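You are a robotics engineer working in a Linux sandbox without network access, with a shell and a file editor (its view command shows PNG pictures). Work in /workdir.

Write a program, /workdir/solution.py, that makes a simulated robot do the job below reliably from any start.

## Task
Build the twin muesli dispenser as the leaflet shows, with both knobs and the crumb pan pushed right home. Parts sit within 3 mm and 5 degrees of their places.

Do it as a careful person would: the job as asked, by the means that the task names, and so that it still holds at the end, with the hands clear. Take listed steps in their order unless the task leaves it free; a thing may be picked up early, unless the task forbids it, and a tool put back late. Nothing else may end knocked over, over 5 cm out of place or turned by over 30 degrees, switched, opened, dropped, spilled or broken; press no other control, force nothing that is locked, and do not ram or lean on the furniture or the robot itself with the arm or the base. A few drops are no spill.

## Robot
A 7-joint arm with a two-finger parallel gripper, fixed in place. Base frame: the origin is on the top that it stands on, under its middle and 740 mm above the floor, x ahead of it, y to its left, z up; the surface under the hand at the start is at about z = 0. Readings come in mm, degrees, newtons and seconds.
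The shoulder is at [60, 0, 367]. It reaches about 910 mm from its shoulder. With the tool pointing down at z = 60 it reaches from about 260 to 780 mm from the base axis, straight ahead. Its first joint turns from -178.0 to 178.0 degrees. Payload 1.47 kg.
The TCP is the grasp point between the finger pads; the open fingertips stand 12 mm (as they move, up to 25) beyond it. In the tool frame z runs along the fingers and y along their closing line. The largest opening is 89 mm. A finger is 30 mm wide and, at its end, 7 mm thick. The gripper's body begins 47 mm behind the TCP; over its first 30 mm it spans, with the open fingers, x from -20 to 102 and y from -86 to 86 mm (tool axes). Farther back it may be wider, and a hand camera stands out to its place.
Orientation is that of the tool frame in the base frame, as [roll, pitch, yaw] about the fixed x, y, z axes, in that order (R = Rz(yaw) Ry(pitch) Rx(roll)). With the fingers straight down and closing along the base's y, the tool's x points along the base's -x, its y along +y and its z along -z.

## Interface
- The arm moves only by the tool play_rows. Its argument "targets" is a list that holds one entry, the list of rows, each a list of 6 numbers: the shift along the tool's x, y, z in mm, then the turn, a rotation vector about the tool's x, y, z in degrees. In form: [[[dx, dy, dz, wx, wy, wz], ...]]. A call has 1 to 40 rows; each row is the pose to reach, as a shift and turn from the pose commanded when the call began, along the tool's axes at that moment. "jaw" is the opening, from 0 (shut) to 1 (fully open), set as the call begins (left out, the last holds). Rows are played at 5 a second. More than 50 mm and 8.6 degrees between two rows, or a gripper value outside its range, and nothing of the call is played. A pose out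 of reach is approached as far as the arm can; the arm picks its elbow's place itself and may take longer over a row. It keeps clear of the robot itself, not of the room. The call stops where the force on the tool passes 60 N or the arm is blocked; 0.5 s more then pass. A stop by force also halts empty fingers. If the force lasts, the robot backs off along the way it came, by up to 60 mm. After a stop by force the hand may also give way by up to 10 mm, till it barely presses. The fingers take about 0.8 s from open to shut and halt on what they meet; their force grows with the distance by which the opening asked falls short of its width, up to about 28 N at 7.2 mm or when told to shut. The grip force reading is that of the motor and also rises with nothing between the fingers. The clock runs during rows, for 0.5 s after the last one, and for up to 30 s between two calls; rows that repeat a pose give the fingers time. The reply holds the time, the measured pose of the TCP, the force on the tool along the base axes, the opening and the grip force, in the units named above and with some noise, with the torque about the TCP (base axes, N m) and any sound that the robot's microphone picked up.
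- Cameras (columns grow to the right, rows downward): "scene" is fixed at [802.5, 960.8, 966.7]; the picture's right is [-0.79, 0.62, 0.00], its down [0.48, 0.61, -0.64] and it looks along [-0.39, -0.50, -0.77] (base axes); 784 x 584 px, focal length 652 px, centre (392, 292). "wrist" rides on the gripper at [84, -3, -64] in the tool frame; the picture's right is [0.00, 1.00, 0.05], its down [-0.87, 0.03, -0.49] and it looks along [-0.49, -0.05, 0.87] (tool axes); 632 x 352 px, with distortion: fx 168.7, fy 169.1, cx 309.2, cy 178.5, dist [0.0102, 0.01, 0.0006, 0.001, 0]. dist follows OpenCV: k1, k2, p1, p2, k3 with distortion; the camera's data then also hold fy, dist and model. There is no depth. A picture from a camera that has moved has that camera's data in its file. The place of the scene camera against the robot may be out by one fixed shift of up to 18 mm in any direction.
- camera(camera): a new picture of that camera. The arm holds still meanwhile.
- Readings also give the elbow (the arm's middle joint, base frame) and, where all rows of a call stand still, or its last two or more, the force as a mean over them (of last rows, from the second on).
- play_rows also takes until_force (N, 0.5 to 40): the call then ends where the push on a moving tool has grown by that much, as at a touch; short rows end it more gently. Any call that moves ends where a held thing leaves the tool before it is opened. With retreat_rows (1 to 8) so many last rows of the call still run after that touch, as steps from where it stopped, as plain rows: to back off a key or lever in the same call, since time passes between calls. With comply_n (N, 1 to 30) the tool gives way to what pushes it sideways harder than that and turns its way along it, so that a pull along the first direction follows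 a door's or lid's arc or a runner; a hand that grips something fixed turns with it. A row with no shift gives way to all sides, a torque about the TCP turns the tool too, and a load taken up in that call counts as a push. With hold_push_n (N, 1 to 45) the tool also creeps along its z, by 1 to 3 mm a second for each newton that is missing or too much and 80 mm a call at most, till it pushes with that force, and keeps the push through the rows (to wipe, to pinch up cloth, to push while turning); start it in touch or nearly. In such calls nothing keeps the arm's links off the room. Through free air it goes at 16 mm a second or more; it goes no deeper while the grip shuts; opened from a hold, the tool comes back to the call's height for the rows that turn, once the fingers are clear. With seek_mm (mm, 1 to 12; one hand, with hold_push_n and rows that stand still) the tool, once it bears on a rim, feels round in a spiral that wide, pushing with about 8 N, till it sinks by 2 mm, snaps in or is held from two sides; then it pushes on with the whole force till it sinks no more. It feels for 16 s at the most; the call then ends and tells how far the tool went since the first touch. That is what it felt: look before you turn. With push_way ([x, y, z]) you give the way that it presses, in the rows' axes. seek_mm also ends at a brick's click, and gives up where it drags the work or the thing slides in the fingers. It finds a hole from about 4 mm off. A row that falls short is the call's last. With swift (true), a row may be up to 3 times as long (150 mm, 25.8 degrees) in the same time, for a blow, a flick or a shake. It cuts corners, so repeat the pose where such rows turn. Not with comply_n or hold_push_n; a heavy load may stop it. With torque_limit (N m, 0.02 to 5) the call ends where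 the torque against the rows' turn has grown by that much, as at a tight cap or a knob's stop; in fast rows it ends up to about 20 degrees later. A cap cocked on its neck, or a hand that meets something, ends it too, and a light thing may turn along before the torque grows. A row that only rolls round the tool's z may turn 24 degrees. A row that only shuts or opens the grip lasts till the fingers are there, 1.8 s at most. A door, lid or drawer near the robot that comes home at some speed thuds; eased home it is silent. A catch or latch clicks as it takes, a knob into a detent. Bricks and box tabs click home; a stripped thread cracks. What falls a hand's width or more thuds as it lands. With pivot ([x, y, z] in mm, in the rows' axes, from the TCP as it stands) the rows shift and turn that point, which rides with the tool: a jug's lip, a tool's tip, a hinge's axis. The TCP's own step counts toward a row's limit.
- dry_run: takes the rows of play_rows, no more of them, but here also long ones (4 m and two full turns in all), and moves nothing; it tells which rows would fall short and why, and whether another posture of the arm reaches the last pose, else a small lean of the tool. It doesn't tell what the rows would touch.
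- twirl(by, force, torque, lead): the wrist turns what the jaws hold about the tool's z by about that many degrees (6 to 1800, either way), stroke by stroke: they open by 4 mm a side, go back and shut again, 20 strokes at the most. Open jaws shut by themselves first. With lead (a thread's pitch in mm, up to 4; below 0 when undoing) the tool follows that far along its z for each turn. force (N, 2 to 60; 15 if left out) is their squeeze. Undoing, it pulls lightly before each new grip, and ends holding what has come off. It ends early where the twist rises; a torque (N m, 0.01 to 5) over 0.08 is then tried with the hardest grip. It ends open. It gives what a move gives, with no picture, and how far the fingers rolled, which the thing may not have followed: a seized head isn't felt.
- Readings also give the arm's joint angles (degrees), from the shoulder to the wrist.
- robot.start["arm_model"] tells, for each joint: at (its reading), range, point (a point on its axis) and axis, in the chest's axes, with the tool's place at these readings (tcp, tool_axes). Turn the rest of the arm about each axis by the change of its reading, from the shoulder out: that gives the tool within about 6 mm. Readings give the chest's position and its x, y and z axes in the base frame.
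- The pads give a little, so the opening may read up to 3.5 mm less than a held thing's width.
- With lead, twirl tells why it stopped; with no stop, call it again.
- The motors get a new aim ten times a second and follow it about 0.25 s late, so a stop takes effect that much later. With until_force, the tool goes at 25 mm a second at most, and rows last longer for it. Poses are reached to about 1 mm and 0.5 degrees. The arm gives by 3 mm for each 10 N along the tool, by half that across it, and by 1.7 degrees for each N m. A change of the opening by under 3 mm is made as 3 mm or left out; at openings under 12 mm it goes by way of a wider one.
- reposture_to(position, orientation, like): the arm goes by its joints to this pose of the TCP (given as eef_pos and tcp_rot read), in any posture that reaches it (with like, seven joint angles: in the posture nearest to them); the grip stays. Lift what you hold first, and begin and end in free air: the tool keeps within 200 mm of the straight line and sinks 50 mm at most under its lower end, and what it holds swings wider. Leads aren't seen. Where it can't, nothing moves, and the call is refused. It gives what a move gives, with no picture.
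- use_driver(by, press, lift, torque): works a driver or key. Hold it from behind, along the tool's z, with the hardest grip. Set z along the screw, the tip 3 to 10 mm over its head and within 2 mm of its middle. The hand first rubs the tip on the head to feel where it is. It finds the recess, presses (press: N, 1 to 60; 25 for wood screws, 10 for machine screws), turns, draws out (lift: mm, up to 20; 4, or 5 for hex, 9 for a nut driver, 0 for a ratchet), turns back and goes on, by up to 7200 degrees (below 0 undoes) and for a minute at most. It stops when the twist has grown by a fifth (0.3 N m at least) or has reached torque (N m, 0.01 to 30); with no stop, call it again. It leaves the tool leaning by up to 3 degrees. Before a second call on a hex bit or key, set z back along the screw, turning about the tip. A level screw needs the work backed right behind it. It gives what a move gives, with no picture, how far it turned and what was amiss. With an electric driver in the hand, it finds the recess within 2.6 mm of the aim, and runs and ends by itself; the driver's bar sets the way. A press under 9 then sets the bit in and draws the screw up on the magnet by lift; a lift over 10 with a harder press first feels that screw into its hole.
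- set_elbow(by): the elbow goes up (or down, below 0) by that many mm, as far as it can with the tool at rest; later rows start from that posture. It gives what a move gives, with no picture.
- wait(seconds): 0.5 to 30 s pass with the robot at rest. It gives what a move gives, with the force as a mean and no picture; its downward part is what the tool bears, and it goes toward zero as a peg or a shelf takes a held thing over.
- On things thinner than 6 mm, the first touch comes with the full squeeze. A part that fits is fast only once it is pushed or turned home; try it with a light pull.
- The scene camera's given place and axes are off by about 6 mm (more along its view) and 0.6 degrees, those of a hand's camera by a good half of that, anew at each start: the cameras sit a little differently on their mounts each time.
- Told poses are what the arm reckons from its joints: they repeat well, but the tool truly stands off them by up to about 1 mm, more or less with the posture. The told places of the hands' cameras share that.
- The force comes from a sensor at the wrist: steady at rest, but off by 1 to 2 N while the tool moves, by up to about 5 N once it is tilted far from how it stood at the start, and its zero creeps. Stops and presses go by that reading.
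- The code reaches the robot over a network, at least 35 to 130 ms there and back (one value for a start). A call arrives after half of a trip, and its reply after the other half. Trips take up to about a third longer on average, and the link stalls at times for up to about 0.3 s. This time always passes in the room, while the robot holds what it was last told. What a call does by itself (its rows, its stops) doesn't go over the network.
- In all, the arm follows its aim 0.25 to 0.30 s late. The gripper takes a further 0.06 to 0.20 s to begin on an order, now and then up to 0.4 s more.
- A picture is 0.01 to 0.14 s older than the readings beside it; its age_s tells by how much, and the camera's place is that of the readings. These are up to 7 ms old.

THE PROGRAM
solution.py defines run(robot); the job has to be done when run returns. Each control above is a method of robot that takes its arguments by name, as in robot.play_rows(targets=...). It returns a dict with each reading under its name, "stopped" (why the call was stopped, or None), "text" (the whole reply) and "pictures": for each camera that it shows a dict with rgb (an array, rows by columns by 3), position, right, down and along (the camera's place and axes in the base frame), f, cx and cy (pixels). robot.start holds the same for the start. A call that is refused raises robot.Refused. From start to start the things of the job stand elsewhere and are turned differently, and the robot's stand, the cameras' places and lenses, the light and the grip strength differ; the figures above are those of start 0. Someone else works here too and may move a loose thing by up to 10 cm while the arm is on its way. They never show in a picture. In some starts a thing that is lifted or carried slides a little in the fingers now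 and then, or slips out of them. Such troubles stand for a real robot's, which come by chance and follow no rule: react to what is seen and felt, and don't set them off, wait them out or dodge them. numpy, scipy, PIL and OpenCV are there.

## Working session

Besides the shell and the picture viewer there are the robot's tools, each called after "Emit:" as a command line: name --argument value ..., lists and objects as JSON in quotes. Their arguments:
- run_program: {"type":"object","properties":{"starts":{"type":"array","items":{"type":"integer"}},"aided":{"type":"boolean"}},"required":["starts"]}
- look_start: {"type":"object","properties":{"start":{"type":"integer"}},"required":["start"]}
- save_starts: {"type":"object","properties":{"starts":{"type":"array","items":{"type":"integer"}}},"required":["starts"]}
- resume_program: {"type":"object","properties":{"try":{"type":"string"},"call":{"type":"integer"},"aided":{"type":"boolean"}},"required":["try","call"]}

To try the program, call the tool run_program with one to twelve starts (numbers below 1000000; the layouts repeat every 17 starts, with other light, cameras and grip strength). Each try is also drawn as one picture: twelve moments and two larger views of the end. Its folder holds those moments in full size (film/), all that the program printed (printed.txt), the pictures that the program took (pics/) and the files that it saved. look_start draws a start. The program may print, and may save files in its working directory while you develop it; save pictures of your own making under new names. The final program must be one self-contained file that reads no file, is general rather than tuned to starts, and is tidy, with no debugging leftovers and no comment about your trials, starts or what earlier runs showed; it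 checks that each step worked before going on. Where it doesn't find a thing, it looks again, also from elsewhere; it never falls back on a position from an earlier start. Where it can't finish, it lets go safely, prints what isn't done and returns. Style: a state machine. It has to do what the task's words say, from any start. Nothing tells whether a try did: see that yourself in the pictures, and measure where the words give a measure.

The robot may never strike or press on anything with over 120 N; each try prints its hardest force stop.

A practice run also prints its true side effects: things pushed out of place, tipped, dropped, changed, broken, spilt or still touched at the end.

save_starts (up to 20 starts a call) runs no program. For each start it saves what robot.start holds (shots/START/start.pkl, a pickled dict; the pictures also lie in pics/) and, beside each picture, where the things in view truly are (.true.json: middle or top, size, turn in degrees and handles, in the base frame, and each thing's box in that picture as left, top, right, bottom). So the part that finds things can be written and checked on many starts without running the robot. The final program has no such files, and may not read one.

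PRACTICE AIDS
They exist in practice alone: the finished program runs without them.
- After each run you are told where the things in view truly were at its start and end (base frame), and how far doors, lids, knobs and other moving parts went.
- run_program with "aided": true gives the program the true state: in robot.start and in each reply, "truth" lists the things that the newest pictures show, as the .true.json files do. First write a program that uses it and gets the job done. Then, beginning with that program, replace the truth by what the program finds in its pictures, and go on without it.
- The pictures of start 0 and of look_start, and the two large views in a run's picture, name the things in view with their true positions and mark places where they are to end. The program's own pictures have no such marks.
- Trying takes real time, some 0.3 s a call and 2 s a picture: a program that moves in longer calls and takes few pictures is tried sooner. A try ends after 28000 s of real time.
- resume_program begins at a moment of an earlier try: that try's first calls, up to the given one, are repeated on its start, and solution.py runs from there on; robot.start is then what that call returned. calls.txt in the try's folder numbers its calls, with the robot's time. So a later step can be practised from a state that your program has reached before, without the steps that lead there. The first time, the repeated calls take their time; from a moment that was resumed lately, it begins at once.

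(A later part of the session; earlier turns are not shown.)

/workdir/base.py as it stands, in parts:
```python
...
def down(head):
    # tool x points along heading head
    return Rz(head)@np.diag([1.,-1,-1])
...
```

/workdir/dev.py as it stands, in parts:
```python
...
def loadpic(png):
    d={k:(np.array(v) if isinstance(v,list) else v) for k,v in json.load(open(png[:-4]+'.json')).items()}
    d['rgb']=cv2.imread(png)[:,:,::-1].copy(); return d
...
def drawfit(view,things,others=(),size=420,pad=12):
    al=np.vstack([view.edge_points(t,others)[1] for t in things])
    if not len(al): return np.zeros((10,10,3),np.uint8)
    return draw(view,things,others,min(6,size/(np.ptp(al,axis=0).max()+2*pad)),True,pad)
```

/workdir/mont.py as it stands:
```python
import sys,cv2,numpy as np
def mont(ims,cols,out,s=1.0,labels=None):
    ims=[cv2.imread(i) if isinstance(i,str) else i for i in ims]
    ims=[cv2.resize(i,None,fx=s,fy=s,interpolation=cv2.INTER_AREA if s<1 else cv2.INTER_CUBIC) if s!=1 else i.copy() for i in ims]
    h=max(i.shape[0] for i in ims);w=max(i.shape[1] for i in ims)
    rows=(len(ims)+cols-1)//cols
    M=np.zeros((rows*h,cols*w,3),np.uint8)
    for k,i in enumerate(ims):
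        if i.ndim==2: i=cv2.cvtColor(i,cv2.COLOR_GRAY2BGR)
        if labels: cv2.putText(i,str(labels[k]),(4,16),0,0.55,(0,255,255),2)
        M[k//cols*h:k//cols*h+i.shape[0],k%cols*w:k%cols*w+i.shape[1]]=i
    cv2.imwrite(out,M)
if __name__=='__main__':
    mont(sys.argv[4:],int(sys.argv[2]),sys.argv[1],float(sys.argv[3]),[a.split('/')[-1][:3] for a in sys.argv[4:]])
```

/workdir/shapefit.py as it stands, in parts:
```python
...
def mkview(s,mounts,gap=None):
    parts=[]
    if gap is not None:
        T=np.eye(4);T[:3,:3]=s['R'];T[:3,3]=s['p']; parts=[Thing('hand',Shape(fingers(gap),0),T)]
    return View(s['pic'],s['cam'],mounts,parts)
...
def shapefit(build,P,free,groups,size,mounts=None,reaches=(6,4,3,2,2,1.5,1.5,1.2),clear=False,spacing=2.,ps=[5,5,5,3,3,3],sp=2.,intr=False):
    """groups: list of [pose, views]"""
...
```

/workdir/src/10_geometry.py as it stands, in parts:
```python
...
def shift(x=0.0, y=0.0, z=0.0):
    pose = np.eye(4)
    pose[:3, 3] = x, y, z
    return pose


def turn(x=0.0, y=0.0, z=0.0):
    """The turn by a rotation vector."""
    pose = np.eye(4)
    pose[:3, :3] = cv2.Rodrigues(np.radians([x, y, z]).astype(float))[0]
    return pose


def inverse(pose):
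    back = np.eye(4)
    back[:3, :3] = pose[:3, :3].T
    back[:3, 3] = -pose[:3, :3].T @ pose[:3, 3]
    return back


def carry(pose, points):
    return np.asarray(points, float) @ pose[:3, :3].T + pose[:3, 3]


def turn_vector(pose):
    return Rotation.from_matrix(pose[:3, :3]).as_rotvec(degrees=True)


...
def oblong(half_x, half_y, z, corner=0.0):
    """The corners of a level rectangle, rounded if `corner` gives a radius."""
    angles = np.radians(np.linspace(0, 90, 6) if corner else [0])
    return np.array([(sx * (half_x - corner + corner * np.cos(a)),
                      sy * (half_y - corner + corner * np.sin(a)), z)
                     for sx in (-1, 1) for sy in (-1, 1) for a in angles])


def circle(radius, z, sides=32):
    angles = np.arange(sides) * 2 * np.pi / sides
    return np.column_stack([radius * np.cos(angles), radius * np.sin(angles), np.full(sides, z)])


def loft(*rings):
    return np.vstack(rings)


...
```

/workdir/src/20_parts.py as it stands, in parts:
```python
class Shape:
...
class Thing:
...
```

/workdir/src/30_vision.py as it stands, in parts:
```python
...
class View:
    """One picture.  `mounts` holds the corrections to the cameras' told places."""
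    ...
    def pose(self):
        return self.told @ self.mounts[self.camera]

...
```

View /workdir/v/m0.png

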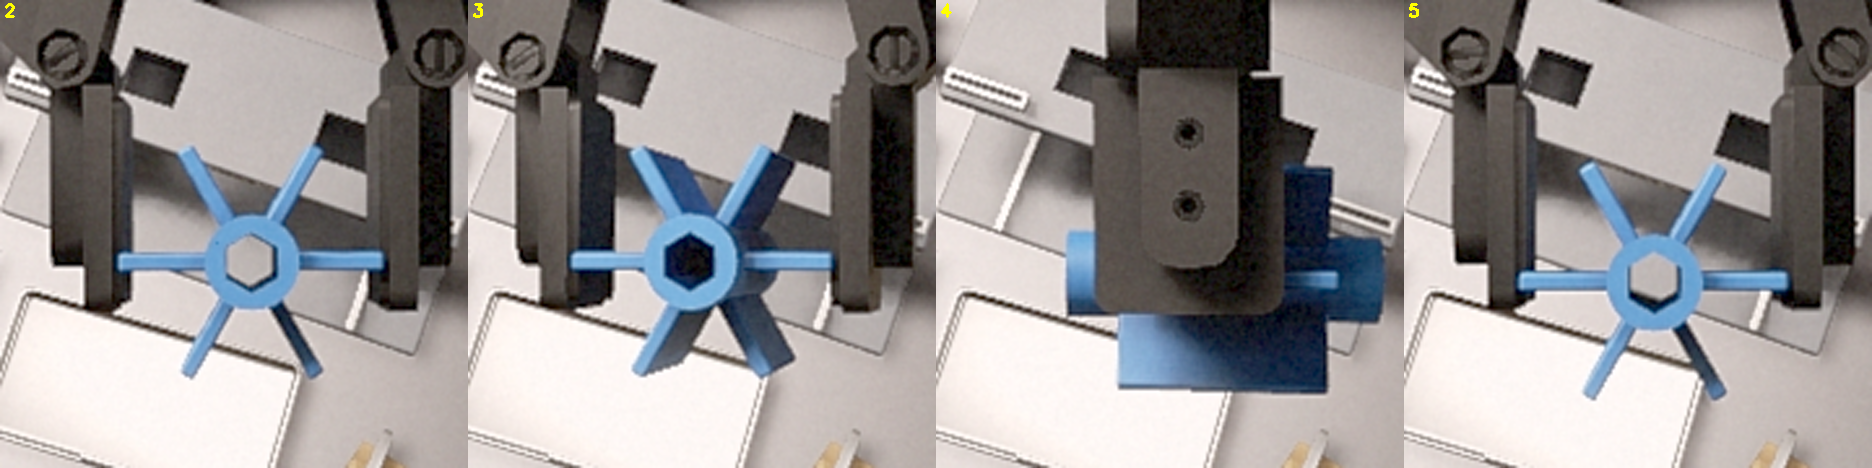

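```bash
cd /workdir
python3 - <<'E'
import cv2,numpy as np,os
from mont import mont
ref=cv2.imread('shots/13/pics/000_scene.png')
H0=cv2.getPerspectiveTransform(np.float32([[499,20],[741,39],[708,186],[477,171]]),np.float32([[0,0],[600,0],[600,420],[0,420]]))
R=cv2.warpPerspective(ref,H0,(600,420),flags=cv2.INTER_CUBIC)
sift=cv2.SIFT_create(); k0,d0=sift.detectAndCompute(R,None); out=[];lab=[]
for s in range(34):
    f=f'shots/{s}/pics/000_scene.png'
    if not os.path.exists(f): continue
    im=cv2.resize(cv2.imread(f),None,fx=2,fy=2,interpolation=cv2.INTER_CUBIC); k,d=sift.detectAndCompute(im,None)
    m=[a for a,b in cv2.BFMatcher().knnMatch(d0,d,2) if a.distance<.8*b.distance]
    H,_=cv2.findHomography(np.float32([k[a.trainIdx].pt for a in m]),np.float32([k0[a.queryIdx].pt for a in m]),cv2.RANSAC,4)
    out.append(cv2.warpPerspective(im,H,(600,420),flags=cv2.INTER_CUBIC)[45:165,150:600]);lab.append(s)
mont(out,4,'v/m0.png',1,lab)
E
```

```text
(no output)
```

View /workdir/v/m0.png

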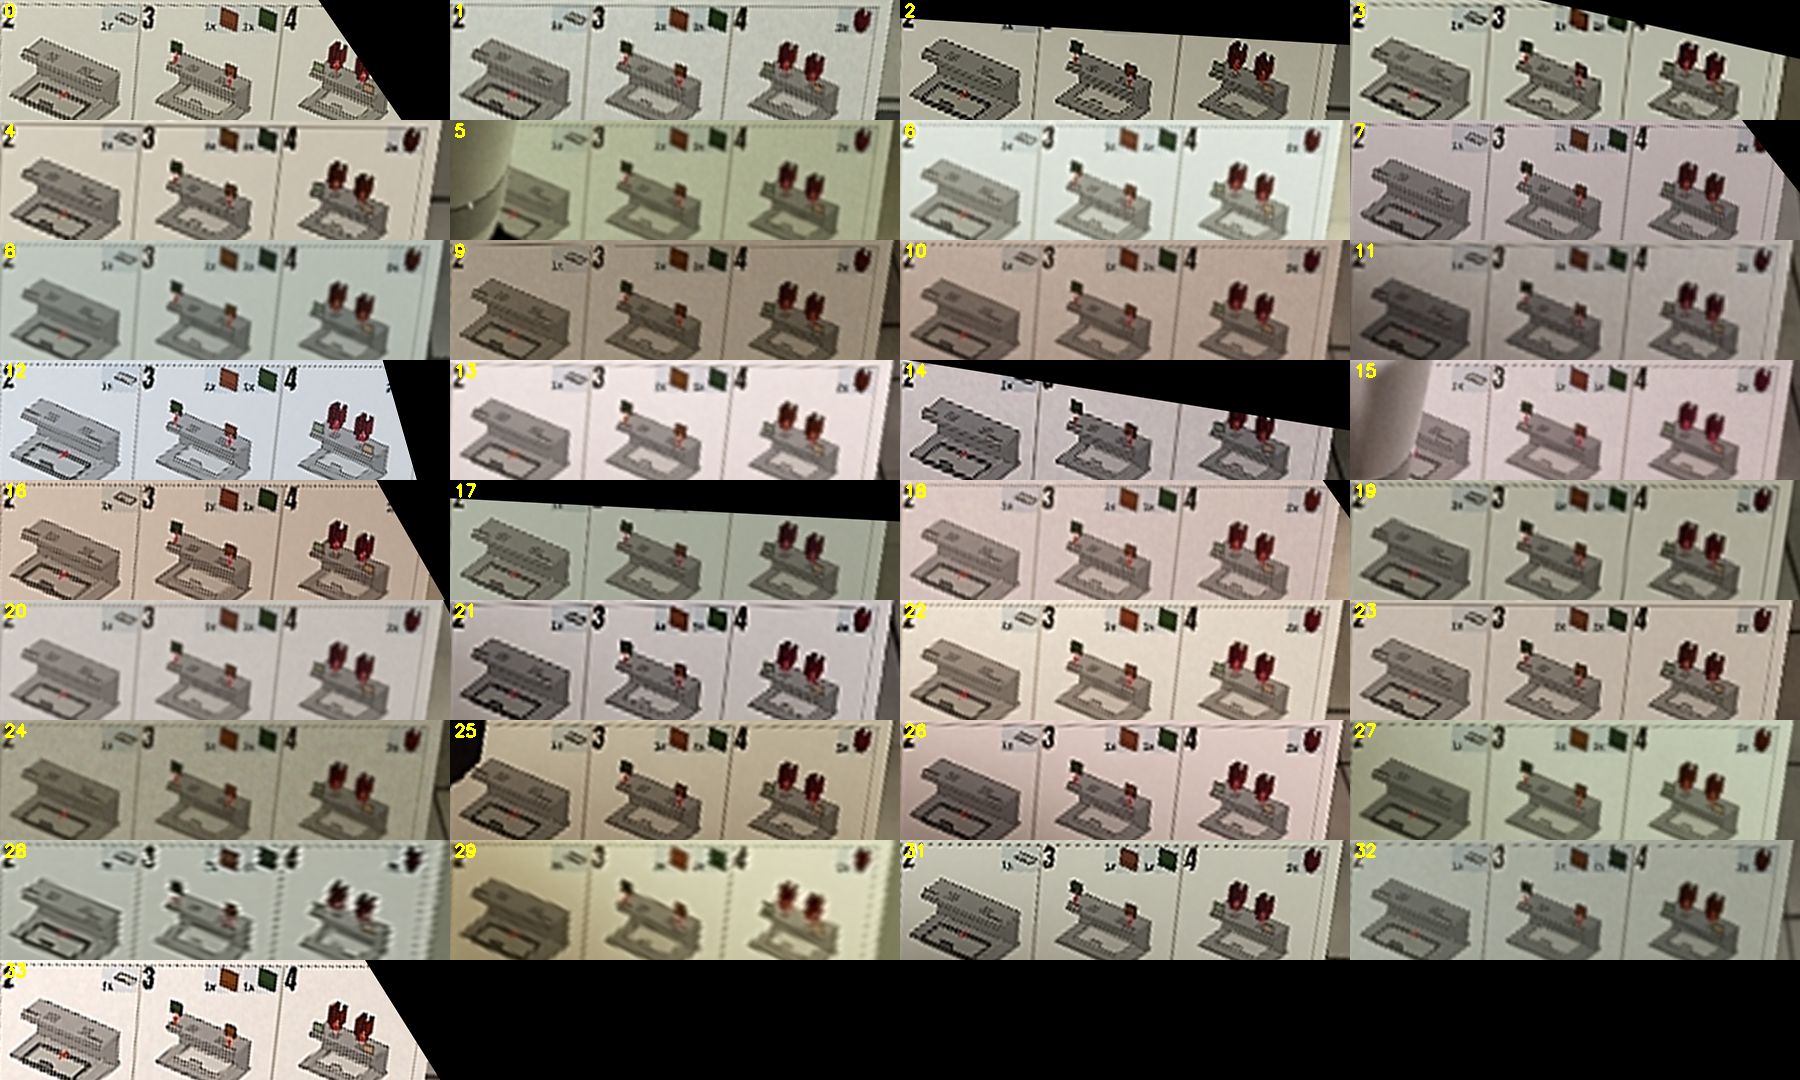

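```bash
cd /workdir; python3 - <<'E'
from mont import mont
r=[s for s in range(17,34) if s!=30]
mont([f'shots/{s}/pics/000_scene.png' for s in r],4,'v/m0.png',0.58,r)
E
```

```text
(no output)
```

View /workdir/v/m0.png

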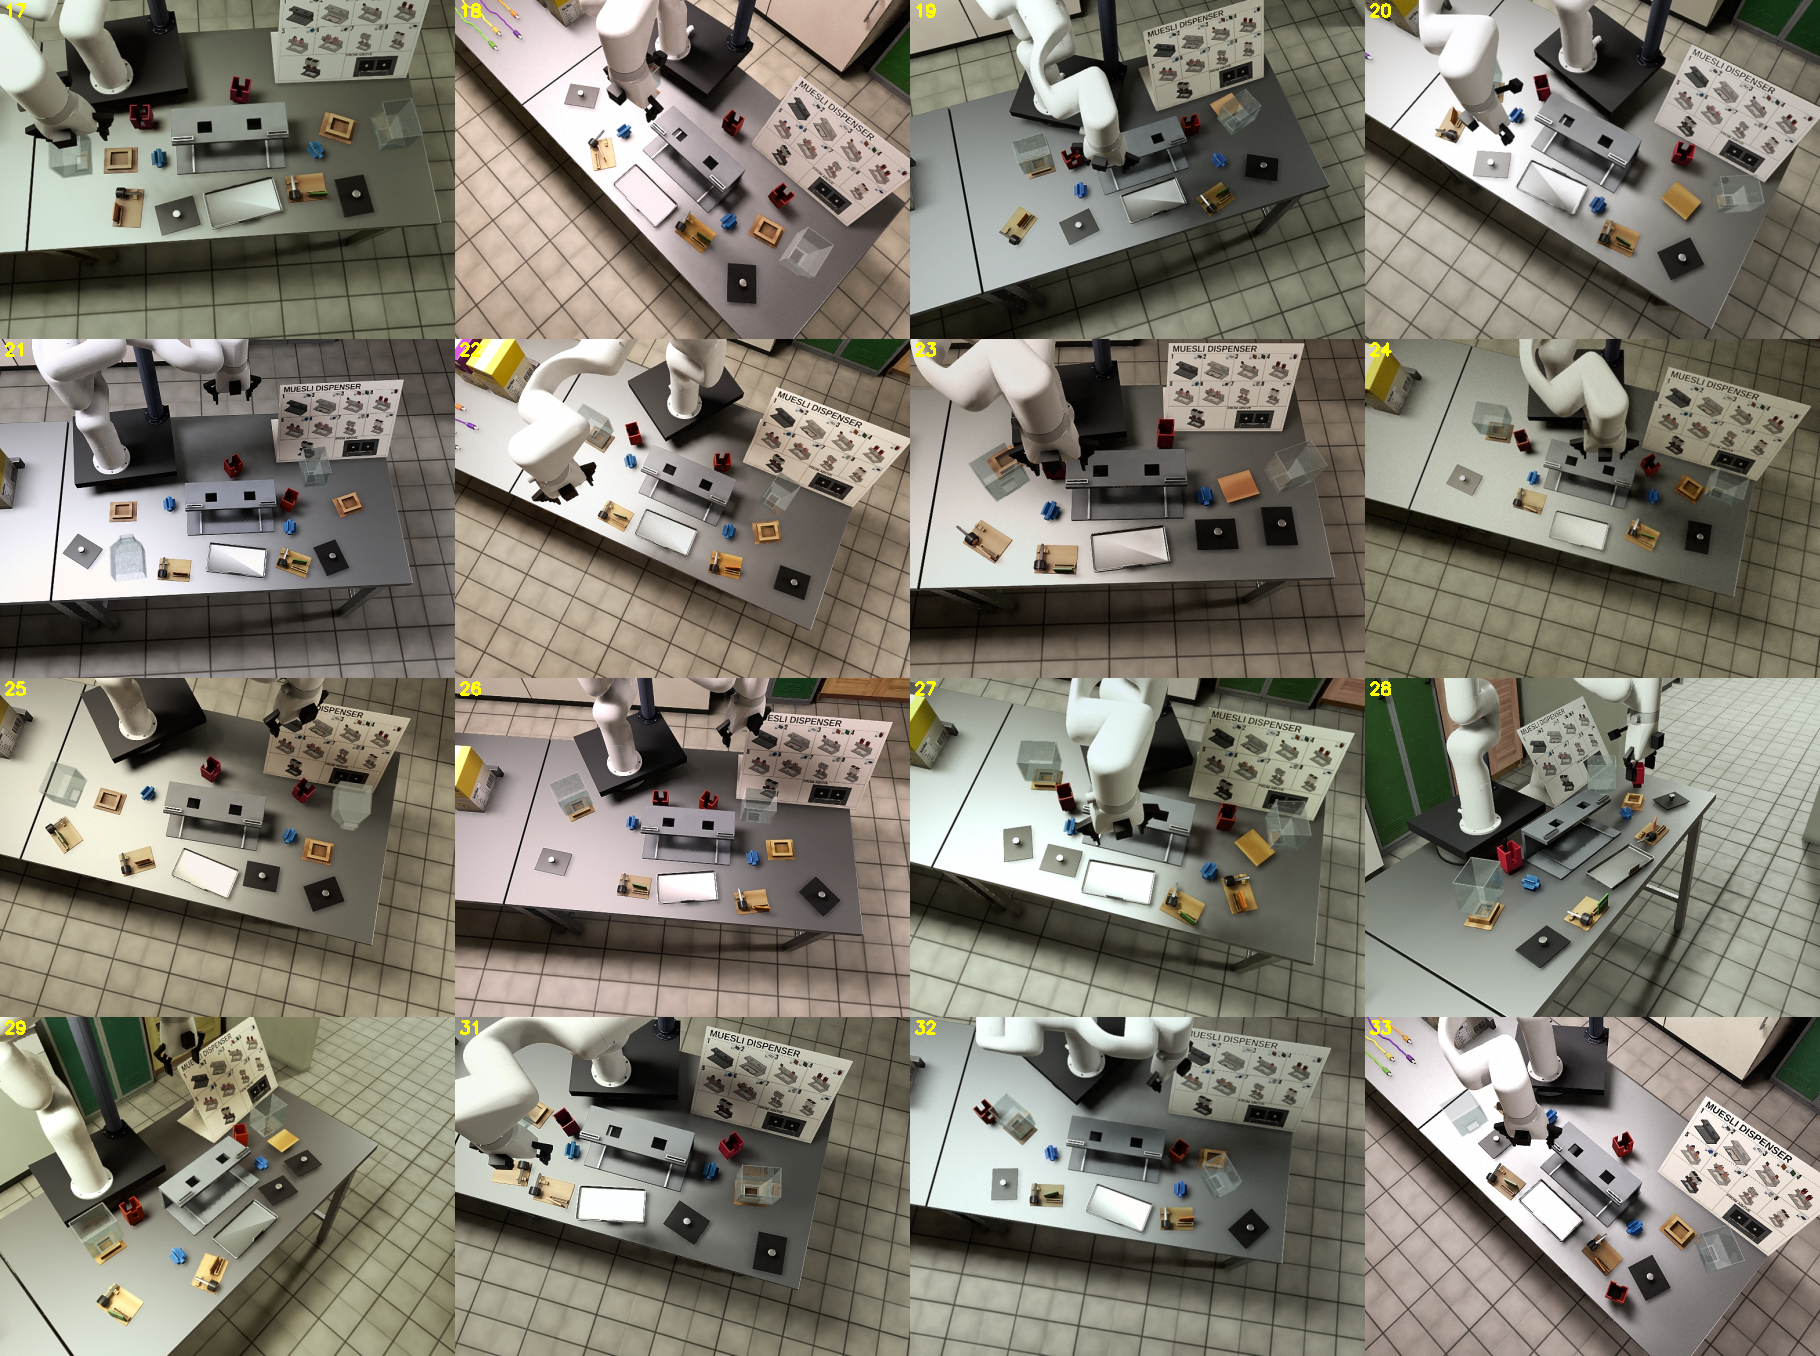

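```bash
cd /workdir && cat > f_more.py <<'E'
from shapefit import *
exec(open('f_stand.py').read().split("V=[mk")[1].split('\n',1)[1].split("P=dict")[0])
S=pickle.load(open('runs/003_start0/shots.pkl','rb')); SZ=1.024
mounts=dict(wrist=np.eye(4),scene=np.eye(4))
V=[mkview(s,mounts,88.8) for s in S]
P=dict(bz=8,bf=-85,bb=85,wf=60,wb=70.5,top=125,und=111.5,sf=-36,hx=68,hy=9,hw=20,hd=17,tx=128.3,ty=-25,tw=28.8,td=5.5,sw=25.6,sd=2.6,tz=137,ri=106.8,ro=112.8,rz=16,rb=58,L=160,LB=160)
g=[[shift(300,313,0)@turn(z=84),[V[i] for i in (2,3,4,5,7,8,11,12,24,25)]]]
_,th=shapefit(stand,P,[],g,SZ,mounts,reaches=(8,6,4,3,2,2,1.5),spacing=4,ps=[3,3,3,.01,.01,2])
print(th[0].pose[:3,3],turn_vector(th[0].pose),mounts['wrist'][:3,3],turn_vector(mounts['wrist'])); g[0][0]=th[0].pose
_,th=shapefit(stand,P,[k for k in P if k not in('top','hy')],g,SZ,mounts,reaches=(2,2,1.5,1.2),ps=[3,3,3,.01,.01,2])
ims=[]
def do(build,P,free,groups,k,**kw):
    _,th=shapefit(build,P,[],groups,SZ,reaches=(4,3),ps=[2,2,2,.1,.1,2])
    for t,g in zip(th,groups): g[0]=t.pose
    P,th=shapefit(build,P,free or list(P),groups,SZ,reaches=(6,5,4,3,2,2,1.5,1.5,1.2,1.2),**kw)
    print('   ',th[0].pose[:3,3],Rotation.from_matrix(th[0].pose[:3,:3]).as_euler('ZXZ',degrees=True))
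    ims.extend([drawfit(V[i],th[:1],size=400) for i in k]); return th
def rest(bz,tx,ty,tw,td,tz,cx,cy,cw,cd):
    return [box(-56.5,56.5,-40,40,0,bz),box(tx-tw,tx+tw,ty-td,ty+td,bz,tz),box(cx-cw,cx+cw,cy-cd,cy+cd,bz,23)]
do(rest,dict(bz=6,tx=25,ty=-20,tw=28.6,td=5.6,tz=17,cx=-39,cy=24,cw=14,cd=4),None,[[shift(476,512,0)@turn(z=86),V[14:22]]],[18,20],ps=[1,1,.01,.01,.01,1])
def holder(bz,ox,oy,ix,iy):
    return [box(-50,50,-40,40,0,bz)]+[box(s*ix,s*ox,-oy,oy,bz,23) for s in(-1,1)]+[box(-ix,ix,s*iy,s*oy,bz,23) for s in(-1,1)]
do(holder,dict(bz=3,ox=37,oy=31,ix=25.5,iy=20.5),None,[[shift(306,656,0)@turn(z=60),[V[i] for i in (9,10,11,27,2,22)]]],[10,27],ps=[1,1,.01,.01,.01,1])
def wheel(r,R,t,h):
    return [loft(circle(r,-28),circle(r,28))]+[carry(turn(z=a),box(-R,R,-t,t,-h,h)) for a in (0,60,120)]
do(wheel,dict(r=8,R=22.4,t=1.5,h=18.5),None,[[shift(370,565,20)@turn(z=113)@turn(x=-90),V[9:14]]],[10,12])
def knob(r,z0,z1,rs,z2,rt,rc,z3):
    return [loft(circle(rc,0),circle(rc,z0)),loft(circle(r,z0),circle(r,z1)),carry(turn(z=30),loft(circle(rs,z1,6),circle(rs,z2,6),circle(rt,z3,6)))]
do(knob,dict(r=15.5,z0=.6,z1=24,rs=4.6,z2=67,rt=2.5,rc=9,z3=72),['r','z1','rs','z2','rt','rc','z3'],[[shift(471,473,22)@turn(z=86)@turn(x=-90)@shift(z=-36.9),V[14:19]]],[14,17])
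# fingers
def fing(g,t,th,w,bt,bw,bth,c):
    o=[]
    for s in (-1,1):
        pad=lambda w,z0,z1,c,y0,y1: np.vstack([oblong(w,(z1-z0)/2,y,c)[:,[0,2,1]]+[0,0,(z0+z1)/2] for y in (y0,y1)])
        o+=[pad(w,t-41,t,c,s*g,s*(g+th)),pad(bw,t-48,bt,6,s*(g+th),s*(g+bth))]
    return o
W=[]
for i in (6,9,11,14,15,19,20,21,24,25):
    v=mkview(S[i],mounts); T=np.eye(4);T[:3,:3]=S[i]['R'];T[:3,3]=S[i]['p']; v.told=inverse(T)@v.told; W.append(v)
print([w.told[:3,3] for w in W[:5]])
P,th=shapefit(fing,dict(g=44.4,t=12,th=6,w=16,bt=4,bw=8,bth=13,c=4),['g','t','th','w','bt','bth'],[[np.eye(4),W]],1,ps=[1e-3]*6,reaches=(4,3,2,1.5))
ims+=[drawfit(W[5],th,size=800)[:,:400],drawfit(W[5],th,size=800)[:,400:]]
sc=View(loadpic('shots/0/pics/000_scene.png'),'scene',mounts)
L=Thing('l',Shape([loft(box(-221.5,221.5,-101.5,101.5,0,1),box(-221.5,221.5,-2,2,279,280))],8),shift(52,719,0)@turn(z=82),.95)
ims+=[drawfit(sc,[L],size=400),drawfit(V[27],[L],size=400)]
mont(ims,4,'v/m0.png')
E
time python3 f_more.py
```

```text
{} [0.31, 0.41, 0.3, 0.4, 0.76, 0.76, 0.75, 0.85, 0.45, 0.74]
[298.9  313.65  -0.25] [ 0.01 -0.06 83.47] [-2.05 -0.47 -4.22] [-0.23 -0.17 -0.25]
{'bz': 9.8, 'bf': -85.33, 'bb': 83.44, 'wf': 60.04, 'wb': 70.46, 'und': 111.72, 'sf': -35.53, 'hx': 68.03, 'hw': 19.97, 'hd': 17.02, 'tx': 128.12, 'ty': -24.94, 'tw': 28.75, 'td': 5.43, 'sw': 25.48, 'sd': 2.62, 'tz': 136.75, 'ri': 106.51, 'ro': 112.58, 'rz': 17.32, 'rb': 58.52, 'L': 158.98, 'LB': 158.48} [0.2, 0.22, 0.2, 0.36, 0.16, 0.32, 0.35, 0.58, 0.34, 0.58]
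{} [0.76, 0.7, 0.57, 0.66, 0.84, 0.82, 0.8, 0.56]
{'bz': 5.16, 'tx': 25.73, 'ty': -20.35, 'tw': 28.65, 'td': 5.51, 'tz': 18.26, 'cx': -39.21, 'cy': 23.78, 'cw': 13.9, 'cd': 4.59} [0.53, 0.36, 0.37, 0.39, 0.52, 0.67, 0.5, 0.42]
    [475.35 511.99  -0.84] [-82.61   0.26 168.39]
{} [0.57, 0.48, 0.78, 0.28, 0.58, 0.49]
{'bz': 5.41, 'ox': 35.56, 'oy': 31.01, 'ix': 25.19, 'iy': 20.37} [0.19, 0.29, 0.6, 0.38, 0.4, 0.41]
    [306.16 655.89  -0.75] [114.9    0.22 -53.93]
{} [0.61, 0.41, 0.5, 0.59, 0.33]
{'r': 7.56, 'R': 22.54, 't': 0.93, 'h': 18.43} [0.47, 0.31, 0.4, 0.44, 0.39]
    [369.67 565.38  20.15] [-66.74  89.83 179.75]
{} [0.52, 0.62, 0.66, 0.61, 0.41]
{'r': 14.85, 'z1': 23.13, 'rs': 4.9, 'z2': 66.34, 'rt': 2.94, 'rc': 8.83, 'z3': 71.55} [0.39, 0.45, 0.39, 0.29, 0.21]
    [507.22 470.27  22.34] [-94.4   90.61 179.94]
[array([ 85.11,  -2.57, -64.31]), array([ 85.23,  -2.7 , -64.04]), array([ 84.24,  -2.54, -64.1 ]), array([ 85.  ,  -2.62, -64.46]), array([ 84.86,  -2.82, -64.3 ])]
{'g': 45.32, 't': 12.17, 'th': 6.03, 'w': 15.96, 'bt': 3.83, 'bth': 12.94} [0.38, 0.45, 0.7, 0.34, 0.39, 0.51, 0.5, 0.32, 0.42, 0.39]
real	0m3.395s
user	0m4.500s
sys	0m0.276s
```

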